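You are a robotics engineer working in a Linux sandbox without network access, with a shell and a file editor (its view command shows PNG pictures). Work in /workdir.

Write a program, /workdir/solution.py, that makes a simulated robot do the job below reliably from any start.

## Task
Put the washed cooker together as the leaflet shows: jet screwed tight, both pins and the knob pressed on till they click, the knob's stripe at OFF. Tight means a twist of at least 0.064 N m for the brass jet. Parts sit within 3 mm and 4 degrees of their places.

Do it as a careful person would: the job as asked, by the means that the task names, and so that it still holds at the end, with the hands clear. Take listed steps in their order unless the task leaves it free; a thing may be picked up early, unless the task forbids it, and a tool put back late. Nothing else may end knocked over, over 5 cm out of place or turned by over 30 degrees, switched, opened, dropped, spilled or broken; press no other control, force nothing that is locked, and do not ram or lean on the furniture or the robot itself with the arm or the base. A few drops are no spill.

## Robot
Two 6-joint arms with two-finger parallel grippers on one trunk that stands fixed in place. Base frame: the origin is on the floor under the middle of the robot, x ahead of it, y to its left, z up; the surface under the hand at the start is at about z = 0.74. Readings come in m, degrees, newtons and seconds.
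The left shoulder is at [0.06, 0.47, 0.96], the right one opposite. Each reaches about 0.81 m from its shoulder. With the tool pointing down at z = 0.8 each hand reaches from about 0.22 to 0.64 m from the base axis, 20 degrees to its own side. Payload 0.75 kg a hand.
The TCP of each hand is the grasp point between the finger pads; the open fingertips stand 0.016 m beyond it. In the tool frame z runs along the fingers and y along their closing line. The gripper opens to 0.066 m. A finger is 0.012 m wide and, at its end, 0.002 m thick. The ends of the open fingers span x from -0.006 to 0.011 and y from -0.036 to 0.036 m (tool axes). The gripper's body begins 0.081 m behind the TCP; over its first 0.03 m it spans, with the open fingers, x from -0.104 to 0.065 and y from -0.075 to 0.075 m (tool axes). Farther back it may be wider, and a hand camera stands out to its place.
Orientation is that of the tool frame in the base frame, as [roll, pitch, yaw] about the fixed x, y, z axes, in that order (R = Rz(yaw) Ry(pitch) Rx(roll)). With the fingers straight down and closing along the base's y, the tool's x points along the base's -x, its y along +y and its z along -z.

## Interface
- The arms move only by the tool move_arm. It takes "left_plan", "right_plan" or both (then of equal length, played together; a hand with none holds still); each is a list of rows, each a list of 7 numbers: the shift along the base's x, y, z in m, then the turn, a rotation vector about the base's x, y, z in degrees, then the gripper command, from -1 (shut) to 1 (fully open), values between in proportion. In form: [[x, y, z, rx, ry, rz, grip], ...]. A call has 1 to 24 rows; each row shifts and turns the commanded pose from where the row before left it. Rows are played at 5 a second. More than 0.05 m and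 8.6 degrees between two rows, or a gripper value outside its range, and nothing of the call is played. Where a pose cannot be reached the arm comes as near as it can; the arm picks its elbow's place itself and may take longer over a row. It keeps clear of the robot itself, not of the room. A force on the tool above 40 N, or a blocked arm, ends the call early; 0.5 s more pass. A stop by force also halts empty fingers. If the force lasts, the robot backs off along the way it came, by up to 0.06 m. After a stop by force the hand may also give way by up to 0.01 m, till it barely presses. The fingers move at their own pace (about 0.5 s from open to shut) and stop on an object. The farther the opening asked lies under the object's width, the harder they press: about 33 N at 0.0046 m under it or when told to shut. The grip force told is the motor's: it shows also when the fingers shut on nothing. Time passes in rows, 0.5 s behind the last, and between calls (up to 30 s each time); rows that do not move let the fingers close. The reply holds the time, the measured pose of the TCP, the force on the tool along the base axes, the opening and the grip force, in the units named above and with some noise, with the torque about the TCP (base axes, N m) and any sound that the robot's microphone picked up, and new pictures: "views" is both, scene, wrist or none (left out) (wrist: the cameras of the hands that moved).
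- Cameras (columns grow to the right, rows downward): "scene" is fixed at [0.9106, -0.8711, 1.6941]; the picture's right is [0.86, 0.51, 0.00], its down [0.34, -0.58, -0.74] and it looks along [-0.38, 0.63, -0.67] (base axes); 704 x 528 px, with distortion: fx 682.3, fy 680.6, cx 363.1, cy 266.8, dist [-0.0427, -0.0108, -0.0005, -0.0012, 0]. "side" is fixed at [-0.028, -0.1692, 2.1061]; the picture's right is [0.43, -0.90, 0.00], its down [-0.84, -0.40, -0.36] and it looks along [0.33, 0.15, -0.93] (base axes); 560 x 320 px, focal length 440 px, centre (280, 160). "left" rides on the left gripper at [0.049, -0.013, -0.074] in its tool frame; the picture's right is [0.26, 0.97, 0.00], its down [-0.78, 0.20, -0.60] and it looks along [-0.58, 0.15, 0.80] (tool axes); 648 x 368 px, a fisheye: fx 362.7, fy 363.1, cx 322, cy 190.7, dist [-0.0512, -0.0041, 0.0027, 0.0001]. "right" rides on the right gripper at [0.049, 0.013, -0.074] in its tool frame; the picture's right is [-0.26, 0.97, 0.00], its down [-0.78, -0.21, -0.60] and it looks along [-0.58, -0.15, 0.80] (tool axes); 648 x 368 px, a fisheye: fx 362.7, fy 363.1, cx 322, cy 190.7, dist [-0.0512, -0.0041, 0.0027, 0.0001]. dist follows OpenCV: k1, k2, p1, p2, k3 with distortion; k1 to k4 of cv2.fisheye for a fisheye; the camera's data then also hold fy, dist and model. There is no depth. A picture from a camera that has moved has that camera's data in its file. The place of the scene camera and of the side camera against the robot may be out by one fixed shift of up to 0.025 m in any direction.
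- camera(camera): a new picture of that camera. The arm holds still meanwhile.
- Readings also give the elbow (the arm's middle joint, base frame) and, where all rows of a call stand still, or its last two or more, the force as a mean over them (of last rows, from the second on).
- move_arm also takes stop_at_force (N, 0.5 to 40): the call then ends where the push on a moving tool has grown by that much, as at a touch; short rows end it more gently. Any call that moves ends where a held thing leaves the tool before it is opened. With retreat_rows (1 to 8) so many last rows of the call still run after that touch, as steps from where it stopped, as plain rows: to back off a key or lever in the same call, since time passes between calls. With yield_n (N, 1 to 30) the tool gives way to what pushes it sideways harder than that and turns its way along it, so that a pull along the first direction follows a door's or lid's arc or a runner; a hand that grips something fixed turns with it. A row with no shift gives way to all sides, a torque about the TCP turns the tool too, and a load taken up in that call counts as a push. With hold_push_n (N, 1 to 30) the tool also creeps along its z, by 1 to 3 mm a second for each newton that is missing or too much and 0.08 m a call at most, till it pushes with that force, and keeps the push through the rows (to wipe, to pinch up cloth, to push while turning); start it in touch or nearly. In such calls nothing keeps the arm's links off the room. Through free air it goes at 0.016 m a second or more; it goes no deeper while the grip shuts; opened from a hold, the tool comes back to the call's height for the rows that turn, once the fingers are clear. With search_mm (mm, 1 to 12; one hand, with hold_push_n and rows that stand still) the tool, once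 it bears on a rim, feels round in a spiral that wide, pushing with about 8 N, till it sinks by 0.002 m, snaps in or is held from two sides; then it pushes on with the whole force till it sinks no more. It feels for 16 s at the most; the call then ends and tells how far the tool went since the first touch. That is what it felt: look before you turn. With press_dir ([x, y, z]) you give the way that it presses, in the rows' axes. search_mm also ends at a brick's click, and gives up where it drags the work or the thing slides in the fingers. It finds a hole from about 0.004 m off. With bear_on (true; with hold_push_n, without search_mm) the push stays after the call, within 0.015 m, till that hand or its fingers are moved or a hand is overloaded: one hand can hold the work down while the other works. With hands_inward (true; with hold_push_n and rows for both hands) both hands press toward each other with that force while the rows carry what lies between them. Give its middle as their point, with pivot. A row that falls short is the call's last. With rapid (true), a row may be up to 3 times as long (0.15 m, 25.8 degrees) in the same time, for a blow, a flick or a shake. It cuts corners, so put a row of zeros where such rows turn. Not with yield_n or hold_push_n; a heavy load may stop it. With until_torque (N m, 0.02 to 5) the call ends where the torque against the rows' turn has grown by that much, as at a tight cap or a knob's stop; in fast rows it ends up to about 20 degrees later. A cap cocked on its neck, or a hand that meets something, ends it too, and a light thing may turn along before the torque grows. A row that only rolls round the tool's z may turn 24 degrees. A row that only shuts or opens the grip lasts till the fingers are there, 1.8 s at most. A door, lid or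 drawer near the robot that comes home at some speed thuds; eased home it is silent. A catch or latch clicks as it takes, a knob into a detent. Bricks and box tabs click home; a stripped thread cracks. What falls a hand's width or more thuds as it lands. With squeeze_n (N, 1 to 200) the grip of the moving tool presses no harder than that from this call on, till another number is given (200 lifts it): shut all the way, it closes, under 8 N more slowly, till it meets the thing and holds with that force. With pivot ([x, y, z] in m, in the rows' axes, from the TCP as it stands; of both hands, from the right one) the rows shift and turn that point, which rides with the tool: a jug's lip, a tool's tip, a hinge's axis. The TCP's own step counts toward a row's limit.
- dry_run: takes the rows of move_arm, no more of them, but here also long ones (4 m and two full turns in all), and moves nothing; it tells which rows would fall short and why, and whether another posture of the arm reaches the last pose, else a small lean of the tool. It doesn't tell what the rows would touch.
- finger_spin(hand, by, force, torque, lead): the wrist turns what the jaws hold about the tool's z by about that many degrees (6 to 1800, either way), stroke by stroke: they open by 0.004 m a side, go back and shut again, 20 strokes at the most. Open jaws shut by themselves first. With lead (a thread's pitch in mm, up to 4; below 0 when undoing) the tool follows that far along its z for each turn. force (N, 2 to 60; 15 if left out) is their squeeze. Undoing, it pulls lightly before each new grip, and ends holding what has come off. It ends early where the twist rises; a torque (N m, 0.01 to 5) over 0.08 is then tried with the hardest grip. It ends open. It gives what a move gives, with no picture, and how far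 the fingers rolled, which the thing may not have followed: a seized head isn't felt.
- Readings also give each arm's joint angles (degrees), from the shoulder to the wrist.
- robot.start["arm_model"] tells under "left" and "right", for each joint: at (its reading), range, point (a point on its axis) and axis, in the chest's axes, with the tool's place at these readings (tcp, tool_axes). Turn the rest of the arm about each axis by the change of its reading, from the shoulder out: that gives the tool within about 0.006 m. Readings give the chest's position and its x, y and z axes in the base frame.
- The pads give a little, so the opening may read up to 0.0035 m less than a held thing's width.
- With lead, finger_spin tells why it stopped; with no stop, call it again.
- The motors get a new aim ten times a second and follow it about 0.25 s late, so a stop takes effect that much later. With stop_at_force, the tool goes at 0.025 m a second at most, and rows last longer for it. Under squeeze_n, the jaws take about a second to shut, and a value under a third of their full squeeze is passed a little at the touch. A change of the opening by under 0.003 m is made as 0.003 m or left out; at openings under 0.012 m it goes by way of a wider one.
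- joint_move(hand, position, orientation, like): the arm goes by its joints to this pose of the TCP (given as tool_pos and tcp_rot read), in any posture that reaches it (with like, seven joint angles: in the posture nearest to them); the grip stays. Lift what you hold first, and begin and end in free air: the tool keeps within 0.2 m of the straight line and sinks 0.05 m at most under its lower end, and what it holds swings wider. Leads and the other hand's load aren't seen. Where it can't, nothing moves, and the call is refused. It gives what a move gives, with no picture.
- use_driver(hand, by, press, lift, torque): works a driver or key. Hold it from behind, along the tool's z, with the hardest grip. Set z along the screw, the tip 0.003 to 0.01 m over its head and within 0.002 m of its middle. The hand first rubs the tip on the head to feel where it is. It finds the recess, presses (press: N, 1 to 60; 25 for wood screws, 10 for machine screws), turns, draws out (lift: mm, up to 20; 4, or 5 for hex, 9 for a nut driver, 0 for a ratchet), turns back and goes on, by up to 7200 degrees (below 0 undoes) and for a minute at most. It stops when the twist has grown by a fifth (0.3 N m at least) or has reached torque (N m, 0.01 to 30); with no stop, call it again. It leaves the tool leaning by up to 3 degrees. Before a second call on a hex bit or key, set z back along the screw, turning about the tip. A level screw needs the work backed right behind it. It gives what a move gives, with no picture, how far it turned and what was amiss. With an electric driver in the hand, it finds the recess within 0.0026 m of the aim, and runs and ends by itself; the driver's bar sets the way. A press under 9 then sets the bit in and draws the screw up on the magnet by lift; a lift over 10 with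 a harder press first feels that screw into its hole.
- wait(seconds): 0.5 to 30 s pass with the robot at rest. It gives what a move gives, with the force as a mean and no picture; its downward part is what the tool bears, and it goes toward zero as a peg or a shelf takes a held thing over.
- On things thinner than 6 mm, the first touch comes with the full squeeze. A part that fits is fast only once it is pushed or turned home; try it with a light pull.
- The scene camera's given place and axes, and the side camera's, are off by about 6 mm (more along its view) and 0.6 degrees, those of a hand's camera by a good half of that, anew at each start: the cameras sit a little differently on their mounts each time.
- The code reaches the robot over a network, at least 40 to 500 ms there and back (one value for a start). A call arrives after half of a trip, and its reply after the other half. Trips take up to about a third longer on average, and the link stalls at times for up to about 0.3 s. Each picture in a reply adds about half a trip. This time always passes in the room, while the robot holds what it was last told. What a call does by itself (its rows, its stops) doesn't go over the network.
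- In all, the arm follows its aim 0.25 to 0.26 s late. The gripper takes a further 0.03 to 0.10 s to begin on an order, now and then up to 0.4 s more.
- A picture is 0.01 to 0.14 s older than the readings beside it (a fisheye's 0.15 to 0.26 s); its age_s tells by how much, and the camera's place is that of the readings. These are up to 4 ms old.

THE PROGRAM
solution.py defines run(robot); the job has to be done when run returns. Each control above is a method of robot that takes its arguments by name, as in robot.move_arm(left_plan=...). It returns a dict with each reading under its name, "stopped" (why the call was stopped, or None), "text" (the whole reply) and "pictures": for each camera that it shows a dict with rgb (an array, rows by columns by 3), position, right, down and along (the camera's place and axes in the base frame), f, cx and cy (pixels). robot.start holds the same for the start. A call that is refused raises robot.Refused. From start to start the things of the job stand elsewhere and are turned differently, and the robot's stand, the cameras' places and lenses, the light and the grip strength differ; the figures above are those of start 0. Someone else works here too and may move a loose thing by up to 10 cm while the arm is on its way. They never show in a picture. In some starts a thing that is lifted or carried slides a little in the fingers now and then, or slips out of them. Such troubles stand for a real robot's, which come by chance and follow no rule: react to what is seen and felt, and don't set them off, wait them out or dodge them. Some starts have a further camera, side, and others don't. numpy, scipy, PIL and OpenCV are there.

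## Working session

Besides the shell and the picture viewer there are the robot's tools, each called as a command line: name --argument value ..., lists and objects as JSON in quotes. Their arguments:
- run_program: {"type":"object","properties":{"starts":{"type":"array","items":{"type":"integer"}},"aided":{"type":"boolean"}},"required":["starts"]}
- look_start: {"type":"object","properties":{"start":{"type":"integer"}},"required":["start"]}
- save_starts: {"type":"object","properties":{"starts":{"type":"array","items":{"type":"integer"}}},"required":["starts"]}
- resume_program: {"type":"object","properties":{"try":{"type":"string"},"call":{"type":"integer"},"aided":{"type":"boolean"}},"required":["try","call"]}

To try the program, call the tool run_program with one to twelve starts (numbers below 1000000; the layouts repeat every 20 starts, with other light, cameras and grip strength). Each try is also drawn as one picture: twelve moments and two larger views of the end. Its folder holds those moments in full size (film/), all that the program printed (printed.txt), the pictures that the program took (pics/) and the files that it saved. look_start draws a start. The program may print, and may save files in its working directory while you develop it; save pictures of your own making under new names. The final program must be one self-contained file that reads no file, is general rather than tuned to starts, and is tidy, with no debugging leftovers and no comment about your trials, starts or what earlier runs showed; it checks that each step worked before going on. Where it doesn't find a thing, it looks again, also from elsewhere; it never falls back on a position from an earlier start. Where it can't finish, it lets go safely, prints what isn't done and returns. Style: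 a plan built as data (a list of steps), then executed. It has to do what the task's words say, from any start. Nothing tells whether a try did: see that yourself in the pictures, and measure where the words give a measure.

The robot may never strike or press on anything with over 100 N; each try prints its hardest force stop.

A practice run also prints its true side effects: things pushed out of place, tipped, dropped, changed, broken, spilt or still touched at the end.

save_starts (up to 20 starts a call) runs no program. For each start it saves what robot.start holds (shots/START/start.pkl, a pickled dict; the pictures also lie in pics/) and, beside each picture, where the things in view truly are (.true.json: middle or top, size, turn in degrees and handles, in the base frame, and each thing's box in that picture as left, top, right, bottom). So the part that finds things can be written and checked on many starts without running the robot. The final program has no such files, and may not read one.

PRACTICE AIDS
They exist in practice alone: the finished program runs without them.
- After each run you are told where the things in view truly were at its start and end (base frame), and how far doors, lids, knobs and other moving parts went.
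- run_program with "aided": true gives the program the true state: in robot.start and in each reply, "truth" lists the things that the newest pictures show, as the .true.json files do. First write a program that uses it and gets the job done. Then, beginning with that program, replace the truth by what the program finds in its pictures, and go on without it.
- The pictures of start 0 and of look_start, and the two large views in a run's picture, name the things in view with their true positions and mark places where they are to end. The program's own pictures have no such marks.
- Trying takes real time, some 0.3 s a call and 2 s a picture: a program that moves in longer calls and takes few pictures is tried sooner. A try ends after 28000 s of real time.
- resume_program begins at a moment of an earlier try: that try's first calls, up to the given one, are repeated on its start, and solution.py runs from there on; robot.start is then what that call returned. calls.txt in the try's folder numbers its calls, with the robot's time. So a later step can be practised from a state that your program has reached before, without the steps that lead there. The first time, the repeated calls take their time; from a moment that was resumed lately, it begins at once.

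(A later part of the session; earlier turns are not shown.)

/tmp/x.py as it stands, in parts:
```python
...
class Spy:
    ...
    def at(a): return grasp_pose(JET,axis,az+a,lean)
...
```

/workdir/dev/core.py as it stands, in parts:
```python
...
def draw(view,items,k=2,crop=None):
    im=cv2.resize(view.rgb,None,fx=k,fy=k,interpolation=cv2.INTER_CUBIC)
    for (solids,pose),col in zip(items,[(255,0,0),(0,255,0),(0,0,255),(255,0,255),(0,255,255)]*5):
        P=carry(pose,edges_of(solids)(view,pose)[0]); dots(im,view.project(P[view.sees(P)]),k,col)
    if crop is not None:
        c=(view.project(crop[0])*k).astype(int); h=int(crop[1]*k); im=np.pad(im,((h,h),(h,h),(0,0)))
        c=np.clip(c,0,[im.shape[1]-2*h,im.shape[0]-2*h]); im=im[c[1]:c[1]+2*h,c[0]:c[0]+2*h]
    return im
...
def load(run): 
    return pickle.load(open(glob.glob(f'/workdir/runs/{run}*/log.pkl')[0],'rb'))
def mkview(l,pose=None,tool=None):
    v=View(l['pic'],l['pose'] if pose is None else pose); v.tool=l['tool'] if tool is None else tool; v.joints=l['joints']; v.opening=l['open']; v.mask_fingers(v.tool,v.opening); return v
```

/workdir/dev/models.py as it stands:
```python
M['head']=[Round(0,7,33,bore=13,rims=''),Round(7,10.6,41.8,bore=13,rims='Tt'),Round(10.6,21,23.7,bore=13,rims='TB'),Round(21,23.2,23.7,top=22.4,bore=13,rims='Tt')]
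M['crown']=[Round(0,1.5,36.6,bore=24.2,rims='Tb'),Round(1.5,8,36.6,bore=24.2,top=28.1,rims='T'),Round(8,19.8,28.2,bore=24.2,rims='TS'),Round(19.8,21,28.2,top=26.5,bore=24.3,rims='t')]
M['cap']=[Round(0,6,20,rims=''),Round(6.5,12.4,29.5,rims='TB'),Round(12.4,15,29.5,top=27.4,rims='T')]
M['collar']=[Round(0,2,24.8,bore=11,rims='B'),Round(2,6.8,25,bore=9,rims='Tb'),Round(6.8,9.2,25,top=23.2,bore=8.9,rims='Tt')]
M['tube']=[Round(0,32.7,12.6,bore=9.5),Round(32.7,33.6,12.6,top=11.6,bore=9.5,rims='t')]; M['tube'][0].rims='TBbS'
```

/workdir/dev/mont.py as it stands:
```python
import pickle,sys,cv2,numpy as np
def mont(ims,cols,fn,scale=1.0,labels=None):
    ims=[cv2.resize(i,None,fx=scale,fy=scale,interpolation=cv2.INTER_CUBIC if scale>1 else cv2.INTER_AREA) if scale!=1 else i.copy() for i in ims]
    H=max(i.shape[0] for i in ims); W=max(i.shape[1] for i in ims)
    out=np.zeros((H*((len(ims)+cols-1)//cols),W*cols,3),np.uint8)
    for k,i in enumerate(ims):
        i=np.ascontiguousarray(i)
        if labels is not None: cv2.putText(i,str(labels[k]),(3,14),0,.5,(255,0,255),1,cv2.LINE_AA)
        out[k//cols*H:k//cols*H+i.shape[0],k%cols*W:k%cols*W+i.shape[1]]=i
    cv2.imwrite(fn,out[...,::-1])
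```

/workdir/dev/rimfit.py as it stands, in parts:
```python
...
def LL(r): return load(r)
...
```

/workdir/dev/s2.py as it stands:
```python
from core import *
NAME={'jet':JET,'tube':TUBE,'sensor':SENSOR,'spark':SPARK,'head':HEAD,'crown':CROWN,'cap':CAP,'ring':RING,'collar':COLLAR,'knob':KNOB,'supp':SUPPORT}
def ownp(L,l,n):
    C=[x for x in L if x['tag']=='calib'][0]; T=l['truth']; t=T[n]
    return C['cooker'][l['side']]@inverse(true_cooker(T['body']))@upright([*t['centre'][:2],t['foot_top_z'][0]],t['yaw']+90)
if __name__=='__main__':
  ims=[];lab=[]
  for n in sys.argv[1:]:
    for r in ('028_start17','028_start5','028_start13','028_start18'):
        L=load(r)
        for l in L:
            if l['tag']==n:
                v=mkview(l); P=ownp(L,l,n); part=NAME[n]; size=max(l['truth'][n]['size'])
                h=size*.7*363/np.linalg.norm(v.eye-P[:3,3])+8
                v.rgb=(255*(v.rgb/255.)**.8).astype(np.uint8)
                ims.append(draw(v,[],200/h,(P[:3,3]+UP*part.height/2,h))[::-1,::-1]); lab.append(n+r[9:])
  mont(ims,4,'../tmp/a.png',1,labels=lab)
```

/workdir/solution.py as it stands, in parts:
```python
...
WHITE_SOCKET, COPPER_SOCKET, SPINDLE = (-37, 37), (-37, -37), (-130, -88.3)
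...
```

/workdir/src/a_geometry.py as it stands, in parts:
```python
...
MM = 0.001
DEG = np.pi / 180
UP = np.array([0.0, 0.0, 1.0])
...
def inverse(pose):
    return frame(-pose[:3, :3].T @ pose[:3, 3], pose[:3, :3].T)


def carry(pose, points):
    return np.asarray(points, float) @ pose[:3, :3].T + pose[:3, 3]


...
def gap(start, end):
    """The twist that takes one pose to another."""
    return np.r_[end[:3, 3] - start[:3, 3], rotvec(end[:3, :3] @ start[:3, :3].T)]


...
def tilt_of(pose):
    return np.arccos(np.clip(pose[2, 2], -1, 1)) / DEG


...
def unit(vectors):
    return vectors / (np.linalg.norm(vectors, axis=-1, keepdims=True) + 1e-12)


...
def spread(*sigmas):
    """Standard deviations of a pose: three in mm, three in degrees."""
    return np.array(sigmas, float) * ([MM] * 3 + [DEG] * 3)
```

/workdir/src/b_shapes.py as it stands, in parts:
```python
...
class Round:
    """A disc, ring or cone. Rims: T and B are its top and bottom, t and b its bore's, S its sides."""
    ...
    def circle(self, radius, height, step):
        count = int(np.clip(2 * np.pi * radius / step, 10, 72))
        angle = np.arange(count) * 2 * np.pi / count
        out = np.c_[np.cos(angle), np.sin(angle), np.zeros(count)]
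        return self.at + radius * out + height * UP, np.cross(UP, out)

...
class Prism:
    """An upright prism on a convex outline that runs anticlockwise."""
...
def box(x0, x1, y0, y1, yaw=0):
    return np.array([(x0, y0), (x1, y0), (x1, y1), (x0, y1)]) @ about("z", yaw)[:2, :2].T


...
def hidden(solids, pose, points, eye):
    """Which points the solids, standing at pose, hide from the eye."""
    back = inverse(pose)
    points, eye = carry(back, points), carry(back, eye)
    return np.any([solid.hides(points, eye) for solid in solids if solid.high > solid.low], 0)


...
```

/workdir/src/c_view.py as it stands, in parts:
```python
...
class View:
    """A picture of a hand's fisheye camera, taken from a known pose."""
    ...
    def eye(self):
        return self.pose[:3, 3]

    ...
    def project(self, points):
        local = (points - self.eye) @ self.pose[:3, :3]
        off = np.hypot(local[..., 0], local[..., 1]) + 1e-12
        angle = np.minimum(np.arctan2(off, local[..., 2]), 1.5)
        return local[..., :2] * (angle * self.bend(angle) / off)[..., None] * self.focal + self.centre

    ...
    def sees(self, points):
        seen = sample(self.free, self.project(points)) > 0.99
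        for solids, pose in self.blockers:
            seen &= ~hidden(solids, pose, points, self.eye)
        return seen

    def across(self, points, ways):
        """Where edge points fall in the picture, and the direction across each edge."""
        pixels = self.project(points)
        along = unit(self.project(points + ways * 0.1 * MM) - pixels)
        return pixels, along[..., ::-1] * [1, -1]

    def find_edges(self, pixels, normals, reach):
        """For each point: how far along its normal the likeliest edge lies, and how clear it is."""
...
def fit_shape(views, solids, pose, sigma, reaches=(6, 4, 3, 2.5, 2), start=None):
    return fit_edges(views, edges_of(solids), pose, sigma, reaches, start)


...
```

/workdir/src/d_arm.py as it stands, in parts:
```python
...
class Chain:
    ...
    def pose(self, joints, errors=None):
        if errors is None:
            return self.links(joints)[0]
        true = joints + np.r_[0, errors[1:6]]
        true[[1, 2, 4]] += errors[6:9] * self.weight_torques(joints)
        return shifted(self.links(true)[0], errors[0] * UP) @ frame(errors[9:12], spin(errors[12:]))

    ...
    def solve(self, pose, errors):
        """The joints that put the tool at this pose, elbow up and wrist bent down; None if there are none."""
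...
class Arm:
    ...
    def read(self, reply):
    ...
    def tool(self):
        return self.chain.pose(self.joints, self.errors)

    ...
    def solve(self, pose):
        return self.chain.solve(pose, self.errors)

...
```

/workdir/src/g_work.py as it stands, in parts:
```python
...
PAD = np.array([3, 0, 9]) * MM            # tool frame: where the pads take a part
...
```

View /workdir/tmp/a.png

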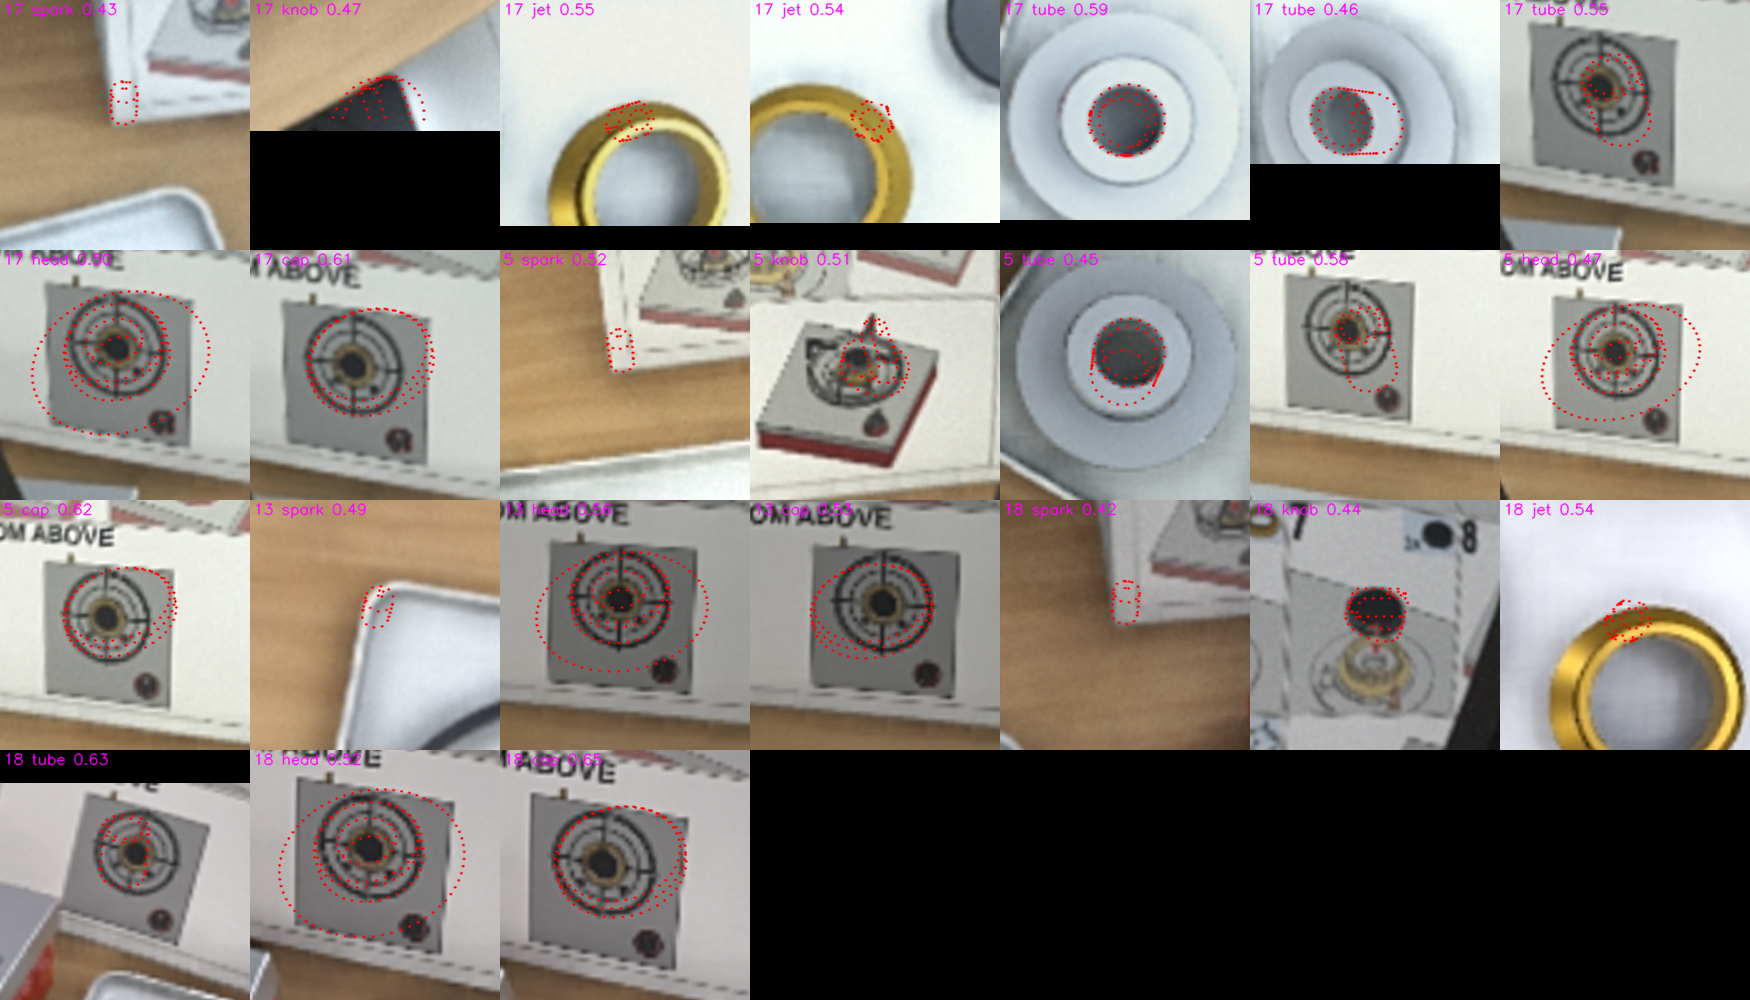

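```bash
cd /workdir/dev; python3 - <<'E'
from core import *
for r in ('021','022','023','024','025','026','027'):
    try: L=load(r)
    except Exception as e: print(r,'none'); continue
    print(r,[(i,l['tag']) for i,l in enumerate([l for l in L if 'pic' in l and l['tag'] not in('cooker','fingers')])])
E
cut -c1-200 ../runs/024_start0/log.txt | head -50; cut -c1-200 ../runs/025_start0/log.txt | head -24
```

```text
021 [(0, 'tight')]
022 [(0, 'tube'), (1, 'tube'), (2, 'tube'), (3, 'tube held'), (4, 'tube hover'), (5, 'tube done'), (6, 'sensor'), (7, 'sensor'), (8, 'sensor'), (9, 'sensor held'), (10, 'sensor hover'), (11, 'sensor done')]
023 []
024 [(0, 'sensor landed'), (1, 'sensor snapped'), (2, 'sensor done'), (3, 'spark'), (4, 'spark'), (5, 'spark'), (6, 'spark held'), (7, 'spark hover'), (8, 'spark landed'), (9, 'head'), (10, 'head'), (11, 'head'), (12, 'head held'), (13, 'head hover'), (14, 'head done'), (15, 'crown')]
025 [(0, 'spark landed'), (1, 'spark snapped'), (2, 'spark done'), (3, 'head'), (4, 'head'), (5, 'head'), (6, 'head held'), (7, 'head hover'), (8, 'head done'), (9, 'crown'), (10, 'crown'), (11, 'crown'), (12, 'crown held'), (13, 'crown hover'), (14, 'crown done'), (15, 'cap'), (16, 'cap'), (17, 'cap'), (18, 'cap held'), (19, 'cap hover'), (20, 'cap done'), (21, 'ring'), (22, 'ring'), (23, 'ring'), (24, 'ring held'), (25, 'ring hover'), (26, 'ring done')]
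026 [(0, 'cap'), (1, 'cap'), (2, 'cap'), (3, 'cap held'), (4, 'cap hover'), (5, 'cap done'), (6, 'spindle'), (7, 'spindle'), (8, 'collar'), (9, 'collar'), (10, 'collar'), (11, 'collar held'), (12, 'collar hover'), (13, 'collar done'), (14, 'knob'), (15, 'knob'), (16, 'knob'), (17, 'knob held'), (18, 'knob done'), (19, 'knob')]
027 [(0, 'knob'), (1, 'knob'), (2, 'knob'), (3, 'knob held'), (4, 'knob hover'), (5, 'knob done'), (6, 'supp'), (7, 'supp'), (8, 'supp'), (9, 'supp held'), (10, 'supp hover'), (11, 'supp done')]
  push 3 foot [-1.2  0.2  3.6] F [-0.3  1.4  9.2] sensor truth in cooker [-37.8 -35.7   9.5] top 42.5 yaw 117.0 tilt 7 [] 7.6
  call 258 {'heard': 'snap'}
  push 6 foot [-1.1  0.1  0.5] F [-4.3  6.   7.6] sensor truth in cooker [-37.8 -35.7   6.5] top 39.5 yaw 117.0 tilt 7 ['heard: snap'] 7.6
released sensor truth in cooker [-37.8 -35.7   5.5] top 38.5 yaw 117.0 tilt 6
left sensor truth in cooker [-37.8 -35.7   5.5] top 38.5 yaw 117.0 tilt 6 [0.495, 0.034, 0.785]
spark lean 6
spark look1 [ 1.1 -0.5  0.4 -0.  -0.   0. ] 0.83
  [270] hover miss [ 0.1 -0.3  1.2 -0.3  0.1 -0. ] F [-3.9  3.8  2.1] T [ 3.  9. -3.] open 31.5 0.0
spark look2 [ 1.3 -0.3  0.4 -0.  -0.1  0. ] 0.79
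  [272] down miss [-0.5 -1.8  0.4 -0.4 -0.2 -0.2] F [1.  0.7 3. ] T [7. 9. 5.] open 31.5 0.1
spark look3 [-0.9  0.3  1.1  0.  -0.2  0. ] 0.58
  [275] closed miss [-0.4 -0.9 -0.1 -0.2 -0.3 -0.3] F [0.  0.3 2.7] T [-3.  5. -5.] open 9.0 33.4
  [278] lifted miss [-2.1 -1.4  0.1  0.1  0.4 -0.3] F [ 0.1 -0.  -4. ] T [-10.  -7.  -3.] open 9.0 32.9
spark held [-0.   0.1 -0.3  0.9  1.5  0. ] 0.47 truth [ 0.3  0.5 -0.2] 1
spark held [-0.3  0.3 -0.   1.3  1.7  0. ] 0.52 truth [-0.5  0.2  0.6] 0
cooker refit [ 0.4  0.   0.8 -0.8 -0.2  0.2] 92 0.64
checkpoint spark call 283
  [286] settled miss [-0.1  0.3 -0.4  0.   0.3  0.1] F [-8.5  9.3  0.1] T [-1.  5. -5.] open 9.0 33.0
  try 0 aim [0. 0.] foot [-0.8  0.2  6.3] spark truth in cooker [-37.7  38.4  11.5] top 44.5 yaw 181.0 tilt 5
  try 1 aim [0.5 0. ] foot [-0.8  0.   6. ] spark truth in cooker [-37.7  38.4  11.5] top 44.5 yaw 181.0 tilt 5
  try 2 aim [0.5 0. ] foot [-0.5  0.2  7.6] spark truth in cooker [-37.7  38.4  13.5] top 46.5 yaw 182.0 tilt 5
  try 3 aim [0.8 0. ] foot [-0.9 -0.   6.1] spark truth in cooker [-37.7  38.4  11.5] top 44.5 yaw 182.0 tilt 5
  try 4 aim [0.8 0. ] foot [-0.2  0.3  5.8] spark truth in cooker [-37.7  37.4  12.5] top 44.5 yaw 182.0 tilt 3
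  try 5 aim [ 0.8 -0.2] foot [0.2 0.2 7.4] spark truth in cooker [-37.7  37.4  13.5] top 46.5 yaw 182.0 tilt 4
  try 6 aim [ 1.  -0.2] foot [0.6 0.1 5.6] spark truth in cooker [-37.7  37.4  12.5] top 44.5 yaw 182.0 tilt 1
  try 7 aim [ 1.  -0.5] foot [0.8 0.1 5.7] spark truth in cooker [-36.7  37.4  12.5] top 44.5 yaw 182.0 tilt 0
landed False spark truth in cooker [-38.7  38.3  17.5] top 49.5 yaw 182.0 tilt 1
checkpoint spark_in call 304
checkpoint pins call 306
head lean 38
head look1 [ 0.9 -1.5 -0.1  0.1 -0.3 -0. ] 0.79
  [312] hover miss [ 0.8 -0.3  0.6 -0.  -0.2  0.1] F [-5.5 -1.8  4.2] T [-11.  10.   1.] open 65.9 0.0
head look2 [ 0.6 -1.7  0.7 -0.  -0.2  0. ] 0.68
  [314] down miss [ 1.   0.2  1.4  0.3  0.  -0.1] F [-5.4 -2.7  3. ] T [ 4. -6. -1.] open 65.9 0.0
head look3 [-0.5  0.2 -0.1 -0.1  0.2 -0. ] 0.66
  [317] closed miss [ 2.2 -0.3  0.9  0.2 -0.  -0.3] F [-3.5 -3.5  2.6] T [  5. -15.  -3.] open 46.8 32.9
  [320] lifted miss [ 13.5   0.7 -57.2   1.9  -3.7  -0.9] F [ 1.1  1.4 -5.5] T [  9. -12.  -5.] open 46.8 32.4
head held [ 0.2  0.   0.3  0.3 -0.   0. ] 0.67 truth [-1.9  1.3 -5.1] 4
  call 322 move_arm STOP stopped in row 7 (right hand): the held thing left the tool; the commanded pose is now the measured one
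head held [ 0.  -0.5 -0.6 -0.4  0.7 -0. ] 0.11 truth [ -62.6 -194.6 -107.5] 13
cooker refit [ 2.   3.9 -0.1  0.1  0.1  0.4] 30 0.64
checkpoint head call 325
   h 21.0 foot [ 1.7 -0.8 24.2] F [-0.5  0.   3.6] head truth in cooker [ -54.6 -192.8  -67.5] top -24.5 yaw -4.0 tilt 13 0.0
   h 17.0 foot [ 1.9 -1.2 20.5] F [1.4 2.3 3. ] head truth in cooker [ -54.6 -192.8  -67.5] top -24.5 yaw -4.0 tilt 13 0.0
   h 13.0 foot [ 1.8 -1.2 15.9] F [0.5 1.6 2.4] head truth in cooker [ -54.6 -192.8  -67.5] top -24.5 yaw -4.0 tilt 13 0.0
   h 9.0 foot [ 0.9 -1.  11.5] F [-0.1 -0.9  3.2] head truth in cooker [ -54.6 -192.8  -67.5] top -24.5 yaw -4.0 tilt 13 0.0
   h 5.0 foot [ 1.1 -1.7  7.4] F [ 0.  -0.6  2.1] head truth in cooker [ -54.6 -192.8  -67.5] top -24.5 yaw -4.0 tilt 13 0.0
   h 1.0 foot [ 1.2 -1.8  4. ] F [-0.3  0.   3.3] head truth in cooker [ -54.6 -192.8  -67.5] top -24.5 yaw -4.0 tilt 13 0.0
   h -2.0 foot [ 1.7 -1.7  1.5] F [-1.1 -1.2  3.1] head truth in cooker [ -54.6 -192.8  -67.5] top -24.5 yaw -4.0 tilt 13 0.0
   h -5.0 foot [ 3.  -2.2  0.8] F [-0.7 -0.8  4. ] head truth in cooker [ -54.6 -192.8  -67.5] top -24.5 yaw -4.0 tilt 13 0.0
[1.  0.2 6.3] spark truth in cooker [-36.7  37.4  13.5] top 45.5 yaw 182.0 tilt 0
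  push 3 foot [0.8 0.3 4.4] F [ 3.  -1.2  7.9] spark truth in cooker [-36.7  37.4  11.5] top 43.5 yaw 182.0 tilt 1 [] 9.0
  push 6 foot [0.8 0.3 4.1] F [ 1.7 -0.2  9.6] spark truth in cooker [-36.7  37.4  11.5] top 43.5 yaw 182.0 tilt 1 [] 9.0
  call 311 {'heard': 'snap'}
  push 9 foot [0.5 0.2 0. ] F [1.5 1.1 7.1] spark truth in cooker [-36.7  37.4   7.5] top 39.5 yaw 183.0 tilt 0 ['heard: snap'] 9.0
released spark truth in cooker [-36.7  37.4   6.5] top 38.5 yaw 182.0 tilt 0
left spark truth in cooker [-36.7  37.4   6.5] top 38.5 yaw 182.0 tilt 0 [0.495, 0.034, 0.785]
checkpoint pins call 319
head lean 34
head azimuth 75.33717646987783 39.33717646987783
head look1 [ 0.9 -1.4 -0.4  0.1 -0.3 -0. ] 0.77
  [326] hover miss [ 0.6 -0.8 -0.1 -0.1 -0.2 -0. ] F [-4.9 -2.6  2.7] T [-5. -4. -7.] open 65.2 0.0
head look2 [ 0.9 -1.5  0.2  0.1 -0.3  0. ] 0.69
  [328] down miss [ 1.9 -1.   0.4 -0.2 -0.1 -0.1] F [-4.6 -3.   4. ] T [0. 8. 4.] open 65.2 0.1
head look3 [-0.1 -0.4  0.4 -0.1  0.2  0. ] 0.68
  [331] closed miss [ 3.1 -0.2  0.3 -0.1 -0.4  0.2] F [-5.  -2.3  2.6] T [ 0.  1. -6.] open 46.9 32.9
  [334] lifted miss [-1.8 -0.9 -2.7 -0.4  0.3  0.2] F [-0.5 -0.7 -6. ] T [  2. -12.  -1.] open 46.9 33.2
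head held [ 0.4  0.1  0.5 -0.5 -0.4  0. ] 0.59 truth [-0.6  0.2 -1.1] 1
head held [ 0.2  0.   0.5 -0.3  0.2 -0. ] 0.64 truth [-0.3  0.1  0.7] 1
cooker refit [ 0.2 -0.4  0.3 -0.2  0.   0.3] 69 0.62
checkpoint head call 339
   h 21.0 foot [ 2.2 -0.2 24. ] F [1.2 1.7 2. ] head truth in cooker [ 1.3  0.4 21.5] top 45.5 yaw -26.0 tilt 1 46.8
   h 17.0 foot [ 2.3 -0.4 20.7] F [1.9 2.5 2. ] head truth in cooker [ 1.3  0.4 18.5] top 42.5 yaw -26.0 tilt 1 46.8
   h 13.0 foot [ 1.7 -0.6 16.1] F [1.6 2.5 1.1] head truth in cooker [ 1.3  0.4 13.5] top 38.5 yaw -26.0 tilt 1 46.8
```

```bash
cd /workdir/dev; cat > p1.py <<'E'
from rimfit import *
np.set_printoptions(precision=1)
def pics(r): return [l for l in LL(r) if 'pic' in l and l['tag'] not in('cooker','fingers')]
def slip_basis(tool,pose,sig):
    basis=np.kron(np.eye(2),tool[:3,:3]); lever=pose[:3,3]-carry(tool,PAD)
    basis[:3,3:]=np.cross(tool[:3,:3].T,lever).T
    return basis*sig
ims=[];lab=[]
for r,idx,n in (('022',9,'sensor'),('022',10,'sensor'),('024',0,'sensor'),('024',1,'sensor'),('024',6,'spark'),('024',7,'spark'),('024',8,'spark'),('025',0,'spark'),('025',1,'spark')):
    l=pics(r)[idx]; part=NAME[n]; v=View(l['pic'],l['pose']); P=l['tool']@l['held']
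    if 'mask' in sys.argv: v=mkview(l)
    o=''
    for sig in (spread(.5,.4,.5,.7,5,0),spread(2,.4,2,.7,5,0)):
        f=fit_shape([v],part.solids,P,slip_basis(l['tool'],P,sig),(8,6,4,3,2,2)); g=gap(inverse(l['tool'])@P,inverse(l['tool'])@f.pose)
        o+=f' | {g[:3]*1e3} {g[3:]/DEG} tilt {tilt_of(f.pose):.1f} {f.matched:.0f} {f.share:.2f}'
    print(r,l['tag'],'truth',l['truth'][n]['tilt'],o)
    v.rgb=(255*(v.rgb/255.)**.7).astype(np.uint8); ims.append(draw(v,[(part.solids,f.pose)],3.2,(carry(P,[0,0,.016]),62))[::-1,::-1]); lab.append(l['tag'])
mont(ims,5,'../tmp/a.png',1,labels=lab)
E
python3 p1.py mask; python3 p1.py
```

```text
022 sensor held truth 0  | [-0.5  0.3 -0.2] [ 0.3 -1.   0. ] tilt 0.9 14 0.72 | [-0.1  0.1 -1.3] [ 0.2 -1.6  0. ] tilt 1.5 14 0.78
022 sensor hover truth 0  | [-0.2  0.2 -0.3] [ 0.3  0.5 -0. ] tilt 1.2 17 0.83 | [ 0.2  0.2 -1.4] [ 0.1 -0.1 -0. ] tilt 0.6 15 0.77
024 sensor landed truth 7  | [ 3.  -0.3 -0.4] [ 0.5  8.4 -0. ] tilt 8.6 15 0.52 | [ 3.1 -0.2 -0.5] [ 0.4  8.2 -0. ] tilt 8.3 15 0.52
024 sensor snapped truth 7  | [ 1.6  0.  -0.8] [ 0.1  6.5 -0. ] tilt 6.7 15 0.60 | [ 1.8 -0.1 -1.5] [ 0.1  6.1 -0. ] tilt 6.3 15 0.64
024 spark held truth 1  | [ 2.7  0.1 -0.1] [ 0.2  7.9 -0. ] tilt 8.5 18 0.52 | [ 2.8  0.1 -0.3] [ 0.2  7.9 -0. ] tilt 8.5 18 0.52
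024 spark hover truth 0  | [ 1.1  0.1 -0.2] [ 0.2  3.9 -0. ] tilt 3.8 19 0.57 | [1.  0.1 0.6] [ 0.3  4.7 -0. ] tilt 4.6 19 0.58
024 spark landed truth 1  | [ 2.6  0.3 -0.5] [ 0.3  9.5 -0. ] tilt 9.9 18 0.55 | [ 3.   0.2 -1.2] [ 0.3  9.4 -0. ] tilt 9.9 18 0.55
025 spark landed truth 0  | [-0.1  0.2 -0.2] [ 0.1  0.3 -0. ] tilt 0.2 21 0.66 | [ 0.   0.1 -0.6] [ 0.1  0.  -0. ] tilt 0.2 21 0.66
025 spark snapped truth 0  | [ 2.9  0.2 -0.6] [ 0.4  9.9 -0. ] tilt 9.7 22 0.67 | [ 3.3  0.1 -1.6] [ 0.4  9.4 -0. ] tilt 9.3 23 0.69
022 sensor held truth 0  | [-0.3  0.5 -0.3] [-0.4 -0.2 -0. ] tilt 0.3 61 0.70 | [ 0.   0.4 -1.2] [-0.4 -0.8  0. ] tilt 0.7 62 0.71
022 sensor hover truth 0  | [ 0.9  0.2 -1. ] [ 0.4  6.1 -0. ] tilt 6.8 57 0.65 | [ 1.   0.2 -1.2] [ 0.4  5.9 -0. ] tilt 6.5 58 0.66
024 sensor landed truth 7  | [-0.7  0.4 -0.4] [ 0.1  0.4 -0. ] tilt 0.6 54 0.63 | [-1.1  0.4  0.3] [ 0.1  0.5 -0. ] tilt 0.6 53 0.61
024 sensor snapped truth 7  | [ 1.5  0.3 -0.9] [ 0.   6.5 -0. ] tilt 6.7 48 0.55 | [ 2.   0.2 -3. ] [ 0.1  4.5 -0. ] tilt 4.7 53 0.60
024 spark held truth 1  | [ 2.3 -0.2  0.2] [ 0.6  7.3 -0. ] tilt 8.0 50 0.55 | [0.5 0.3 2.2] [-0.1  5.7 -0. ] tilt 6.3 53 0.57
024 spark hover truth 0  | [ 1.8 -0.1  0.4] [ 0.7  6.3 -0. ] tilt 6.3 48 0.52 | [-0.   0.5  3.1] [ 0.1  5.6 -0. ] tilt 5.5 57 0.62
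024 spark landed truth 1  | [ 2.6  0.1 -0.3] [ 0.8  9.8 -0. ] tilt 10.3 46 0.50 | [1.4 0.2 1. ] [ 0.8  8.7 -0. ] tilt 9.2 48 0.52
025 spark landed truth 0  | [-0.3  0.4 -0.1] [-0.1 -0.  -0. ] tilt 0.4 50 0.55 | [-0.1  0.5  1.9] [ 0.6  6.2 -0. ] tilt 6.0 56 0.61
025 spark snapped truth 0  | [ 2.9  0.3 -0.5] [ 0.4 10.3 -0. ] tilt 10.2 51 0.54 | [ 3.1  0.3 -1. ] [ 0.3 10.1 -0. ] tilt 9.9 52 0.55
```

View /workdir/tmp/a.png

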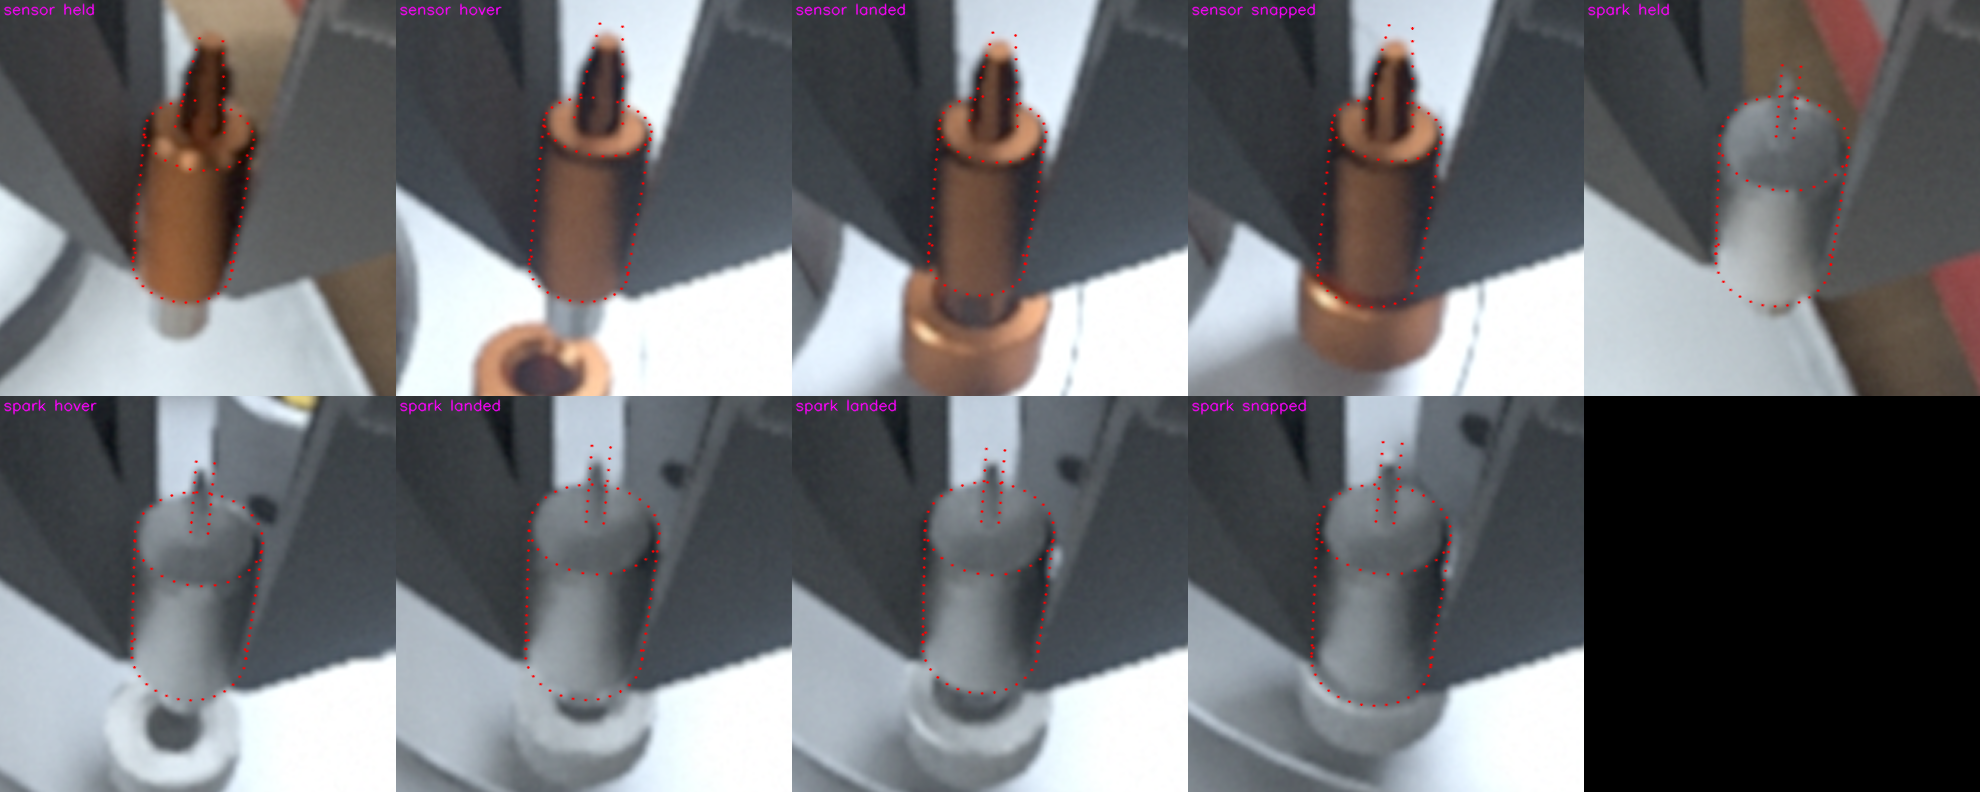

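```bash
cd /workdir/dev; cut -c1-190 ../runs/023_start0/log.txt | head -40; cat > p2.py <<'E'
from rimfit import *
def pics(r): return [l for l in LL(r) if 'pic' in l and l['tag'] not in('fingers',)]
ims=[];lab=[]
for r,idx,n in (('022',10,'sensor'),('024',7,'spark'),('022',11,'sensor'),('025',2,'spark')):
    l=[x for x in pics(r) if x['tag']!='cooker'][idx]; v=View(l['pic'],l['pose'])
    c=carry(l['tool']@l['held'],[0,0,.004]) if 'held' in l else carry(l['tool'],PAD)-UP*.05
    v.rgb=(255*(v.rgb/255.)**.9).astype(np.uint8); ims.append(draw(v,[],3.2,(c,75))[::-1,::-1]); lab.append(l['tag'])
mont(ims,4,'../tmp/a.png',1,labels=lab)
E
python3 p2.py
```

```text
  push 3 foot [-1.5  0.1  3.6] F [0.3 1.3 7.8] sensor truth in cooker [-38.9 -34.8  10.5] top 44.5 yaw 177.0 tilt 9 [] 7.6
  call 257 {'heard': 'snap'}
  push 6 foot [-1.1  0.2  0.2] F [-4.1  6.8  7.9] sensor truth in cooker [-38.9 -34.8  10.5] top 44.5 yaw 177.0 tilt 9 ['heard: snap'] 7.6
  push 12 foot [-1.1  0.2 -0.4] F [ 3.7 -3.7 13.7] sensor truth in cooker [-38.9 -34.8  10.5] top 44.5 yaw 177.0 tilt 9 [] 7.6
  out 1 foot [-0.9  0.  -0.4] F [-6.3 10.2  7.2] sensor truth in cooker [-38.9 -34.8  10.5] top 44.5 yaw 177.0 tilt 9 [] 7.6 [0.495, 0.034, 0.785]
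  out 2 foot [-0.9 -0.  -0.5] F [-6.8  9.9  6.4] sensor truth in cooker [-38.9 -34.8  10.5] top 44.5 yaw 177.0 tilt 9 [] 7.6 [0.495, 0.034, 0.785]
  out 3 foot [-0.9  0.1 -0.5] F [-7.9 11.6  6.7] sensor truth in cooker [-38.9 -34.8  10.5] top 44.5 yaw 177.0 tilt 9 [] 7.6 [0.495, 0.034, 0.785]
  out 4 foot [-0.8 -0.  -0.5] F [-9.7 13.7  8.7] sensor truth in cooker [-38.9 -34.8  10.5] top 44.5 yaw 177.0 tilt 9 [] 7.6 [0.495, 0.034, 0.785]
  out 5 foot [-0.8 -0.1 -0.4] F [-11.9  15.8   8.2] sensor truth in cooker [-38.9 -34.8  10.5] top 44.5 yaw 177.0 tilt 9 [] 7.6 [0.495, 0.034, 0.785]
  out 6 foot [-0.7  0.  -0.5] F [-13.4  17.3   9.6] sensor truth in cooker [-38.9 -34.8  10.5] top 44.5 yaw 177.0 tilt 9 [] 7.6 [0.495, 0.034, 0.785]
open sensor truth in cooker [-38.9 -34.8  10.5] top 44.5 yaw 177.0 tilt 9
regrip sensor truth in cooker [-38.9 -34.8  10.5] top 44.5 yaw 177.0 tilt 9
  side 2 foot [-0.1 -0.2  0.5] F [ 4.9 -6.9  0.1] sensor truth in cooker [-38.9 -34.8  10.5] top 44.5 yaw 177.0 tilt 9 [] 7.6 [0.495, 0.034, 0.785]
  side 4 foot [ 0.  -0.2  0.6] F [  9.1 -12.    1.8] sensor truth in cooker [-38.9 -34.8  10.5] top 44.5 yaw 177.0 tilt 9 [] 7.6 [0.495, 0.034, 0.785]
  side 6 foot [-0.1 -0.2  0.6] F [  9.  -12.7   0. ] sensor truth in cooker [-38.9 -34.8  10.5] top 44.5 yaw 177.0 tilt 9 [] 7.6 [0.495, 0.034, 0.785]
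open sensor truth in cooker [-38.9 -34.8  10.5] top 44.5 yaw 177.0 tilt 9
regrip sensor truth in cooker [-38.9 -34.8  10.5] top 44.5 yaw 177.0 tilt 9
  pull 3 foot [-1.  -0.   0.3] F [ 5.6 -6.3 -0.6] sensor truth in cooker [-38.9 -34.8  10.5] top 44.5 yaw 177.0 tilt 9 [] 7.6 [0.495, 0.034, 0.785]
  pull 6 foot [-0.8 -0.   0.3] F [-1.5  1.  -2.2] sensor truth in cooker [-38.9 -34.8  10.5] top 44.5 yaw 177.0 tilt 9 [] 7.6 [0.495, 0.034, 0.785]
  pull 9 foot [-0.7 -0.   0.4] F [-2.8  3.5 -3. ] sensor truth in cooker [-38.9 -34.8  10.5] top 44.5 yaw 177.0 tilt 9 [] 7.6 [0.495, 0.034, 0.785]
  pull 12 foot [-0.6  0.   0.8] F [ 4.8 -6.3 -2.5] sensor truth in cooker [-38.9 -34.8  10.5] top 44.5 yaw 177.0 tilt 9 [] 7.6 [0.495, 0.034, 0.785]
  pull 15 foot [0.  0.1 2.2] F [ 4.  -5.1 -8.2] sensor truth in cooker [-38.9 -34.8  10.5] top 44.5 yaw 177.0 tilt 9 [] 7.6 [0.495, 0.034, 0.785]
  call 279 {'heard': 'pop'}
  pull 18 foot [14.6  1.3 33.1] F [ 4.1 -4.9 -2.1] sensor truth in cooker [-38.9 -34.8  10.5] top 44.5 yaw 177.0 tilt 9 ['heard: pop'] 7.6 [0.495, 0.034, 0.785]
```

View /workdir/tmp/a.png

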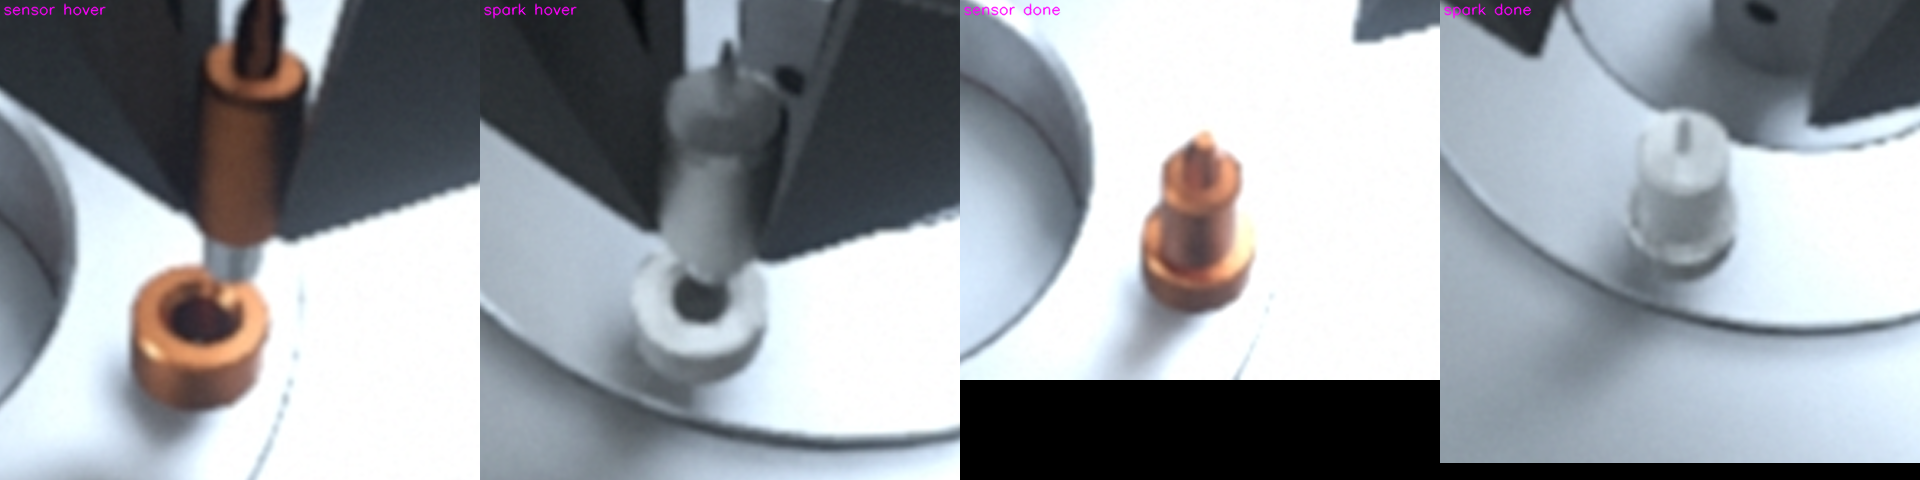

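```bash
cd /workdir/dev; cat > cookfit.py <<'E'
from rimfit import *
def cookfit(solids):
    items=[]
    for r in ('028_start17','028_start5','028_start13','028_start18'):
        for l in LL(r):
            if l['tag']=='cooker' and l['fit'][3]>.45:
                v=mkview(l); f=fit_shape([v],solids,l['fit'][0],spread(2,2,2,1,1,1),(3,2,2)); items.append((v,f.pose,f.share))
    print('views',len(items),'share',np.mean([i[2] for i in items]))
    for si,s in enumerate(solids):
        if not isinstance(s,Round): continue
        for key,(r,z) in dict(T=(s.top,s.high),B=(s.radius,s.low),t=(s.bore,s.high),b=(s.bore,s.low)).items():
            if key not in s.rims or not r: continue
            A=[];b=[];w=[]
            for v,P,sh in items:
                p,ways=s.circle(r,z,1*MM); ok=~hidden(solids,np.eye(4),p,carry(inverse(P),v.eye)); out=unit((p-s.at)*[1,1,0])@P[:3,:3].T
                p=carry(P,p); ok&=v.sees(p)
                if not ok.any(): continue
                px,nm=v.across(p[ok],ways[ok]@P[:3,:3].T); o,wt=v.find_edges(px,nm,2.5)
                A.append(np.stack([((v.project(p[ok]+d*.1*MM)-px)*nm).sum(1)*10 for d in (out[ok],UP,P[:3,0],P[:3,1])],1)); b.append(o); w.append(wt)
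            if not A: continue
            A=np.vstack(A);b=np.concatenate(b);w=np.concatenate(w); x=np.zeros(4)
            for sc in (2,1,.7,.5,.5):
                m=b-A@x; t=w/(1+(m/sc)**2); x=np.linalg.solve(A.T@(A*t[:,None])+np.eye(4),A.T@(t*b))
            m=b-A@x; print(f'  {si}{key} r {r*1e3:.1f}->{r*1e3+x[0]:.2f} z {z*1e3:.1f}->{z*1e3+x[1]:.2f} at {s.at[0]*1e3+x[2]:.2f} {s.at[1]*1e3+x[3]:.2f} n {len(b)} w {w.mean():.2f} match {(w*np.exp(-m**2/2)).mean():.2f} mad {np.median(abs(m[w>.3])):.2f}')
    return items
if __name__=='__main__':
    M={}; exec(open('models.py').read()); solids=M['cooker']; items=cookfit(solids); ims=[]
    items.sort(key=lambda i:np.linalg.norm(i[0].eye-i[1][:3,3]))
    for c,h in (((0,0,-5),45),((*WHITE_SOCKET,8),14),((*COPPER_SOCKET,8),14),((*SPINDLE,10),18)):
        c=np.array(c)*MM; it=sorted([i for i in items if i[0].sees(carry(i[1],[c]))[0]],key=lambda i:np.linalg.norm(i[0].eye-carry(i[1],c)))
        for v,P,sh in it[:12:2]:
            hh=h*MM*363/np.linalg.norm(v.eye-carry(P,c)); ims.append(draw(v,[(solids,P)],150/hh,(carry(P,c),hh))[::-1,::-1])
    mont(ims,6,'../tmp/a.png',1)
E
cat > models.py <<'E'
M['cooker']=[Round(0, 3.8, 62, bore=36.4, rims="TtB"), Round(-17.2, 0, 62, bore=35.2, rims="b"),
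  Round(-17.2, -11.3, 9.3, colour="brass", rims="TBS"),Round(-11.3,-3,3.5,rims='TS'),
    Prism(0, 0, box(-171.7, 104.3, -138, 138), rims="T")]+[s for at in (WHITE_SOCKET,COPPER_SOCKET) for s in (
    Round(3.8, 10.6, 6.9, bore=3, at=at, rims="BtS"),Round(10.6, 12, 6.9, bore=4.4, top=6.5,at=at, rims="Tt"))]+[
    Round(0, 3, 8.8, at=SPINDLE, rims="TB"), Round(3, 20, 3, at=SPINDLE, colour="brass", rims="TS")]
E
python3 cookfit.py
```

```text
views 66 share 0.6086626645984652
  0T r 62.0->62.19 z 3.8->3.75 at 0.15 -0.01 n 4408 w 0.53 match 0.43 mad 0.47
  0B r 62.0->62.00 z 0.0->0.13 at -0.06 -0.02 n 1857 w 0.93 match 0.72 mad 0.48
  0t r 36.4->36.19 z 3.8->2.83 at -0.12 -0.04 n 4731 w 0.97 match 0.75 mad 0.42
  1b r 35.2->35.16 z -17.2->-17.19 at 0.09 0.02 n 2382 w 0.96 match 0.84 mad 0.30
  2T r 9.3->9.12 z -11.3->-11.37 at 0.02 -0.07 n 3538 w 0.96 match 0.80 mad 0.32
  2B r 9.3->8.80 z -17.2->-16.90 at 0.02 -0.11 n 1947 w 0.98 match 0.83 mad 0.36
  3T r 3.5->3.11 z -3.0->-3.77 at 0.06 -0.09 n 1386 w 0.88 match 0.54 mad 0.79
  5B r 6.9->6.68 z 3.8->4.80 at -37.04 37.03 n 1648 w 0.80 match 0.65 mad 0.40
  5t r 3.0->2.64 z 10.6->11.57 at -37.03 36.93 n 1115 w 0.99 match 0.85 mad 0.37
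  6T r 6.5->6.97 z 12.0->12.26 at -37.04 36.96 n 2535 w 0.84 match 0.72 mad 0.36
  6t r 4.4->3.18 z 12.0->12.18 at -36.89 37.02 n 1702 w 0.82 match 0.52 mad 0.77
  7B r 6.9->6.39 z 3.8->5.02 at -37.02 -37.24 n 1607 w 0.98 match 0.83 mad 0.39
  7t r 3.0->2.84 z 10.6->11.40 at -37.03 -37.09 n 1110 w 0.99 match 0.70 mad 0.60
  8T r 6.5->6.84 z 12.0->11.99 at -37.01 -37.10 n 2519 w 0.94 match 0.76 mad 0.42
  8t r 4.4->3.83 z 12.0->12.66 at -37.01 -37.09 n 1716 w 0.95 match 0.54 mad 0.91
  9T r 8.8->8.81 z 3.0->2.57 at -130.06 -88.28 n 1159 w 0.80 match 0.55 mad 0.63
  9B r 8.8->8.30 z 0.0->0.76 at -130.17 -88.27 n 739 w 0.92 match 0.65 mad 0.64
  10T r 3.0->2.75 z 20.0->19.36 at -129.89 -88.36 n 431 w 0.85 match 0.58 mad 0.70
```

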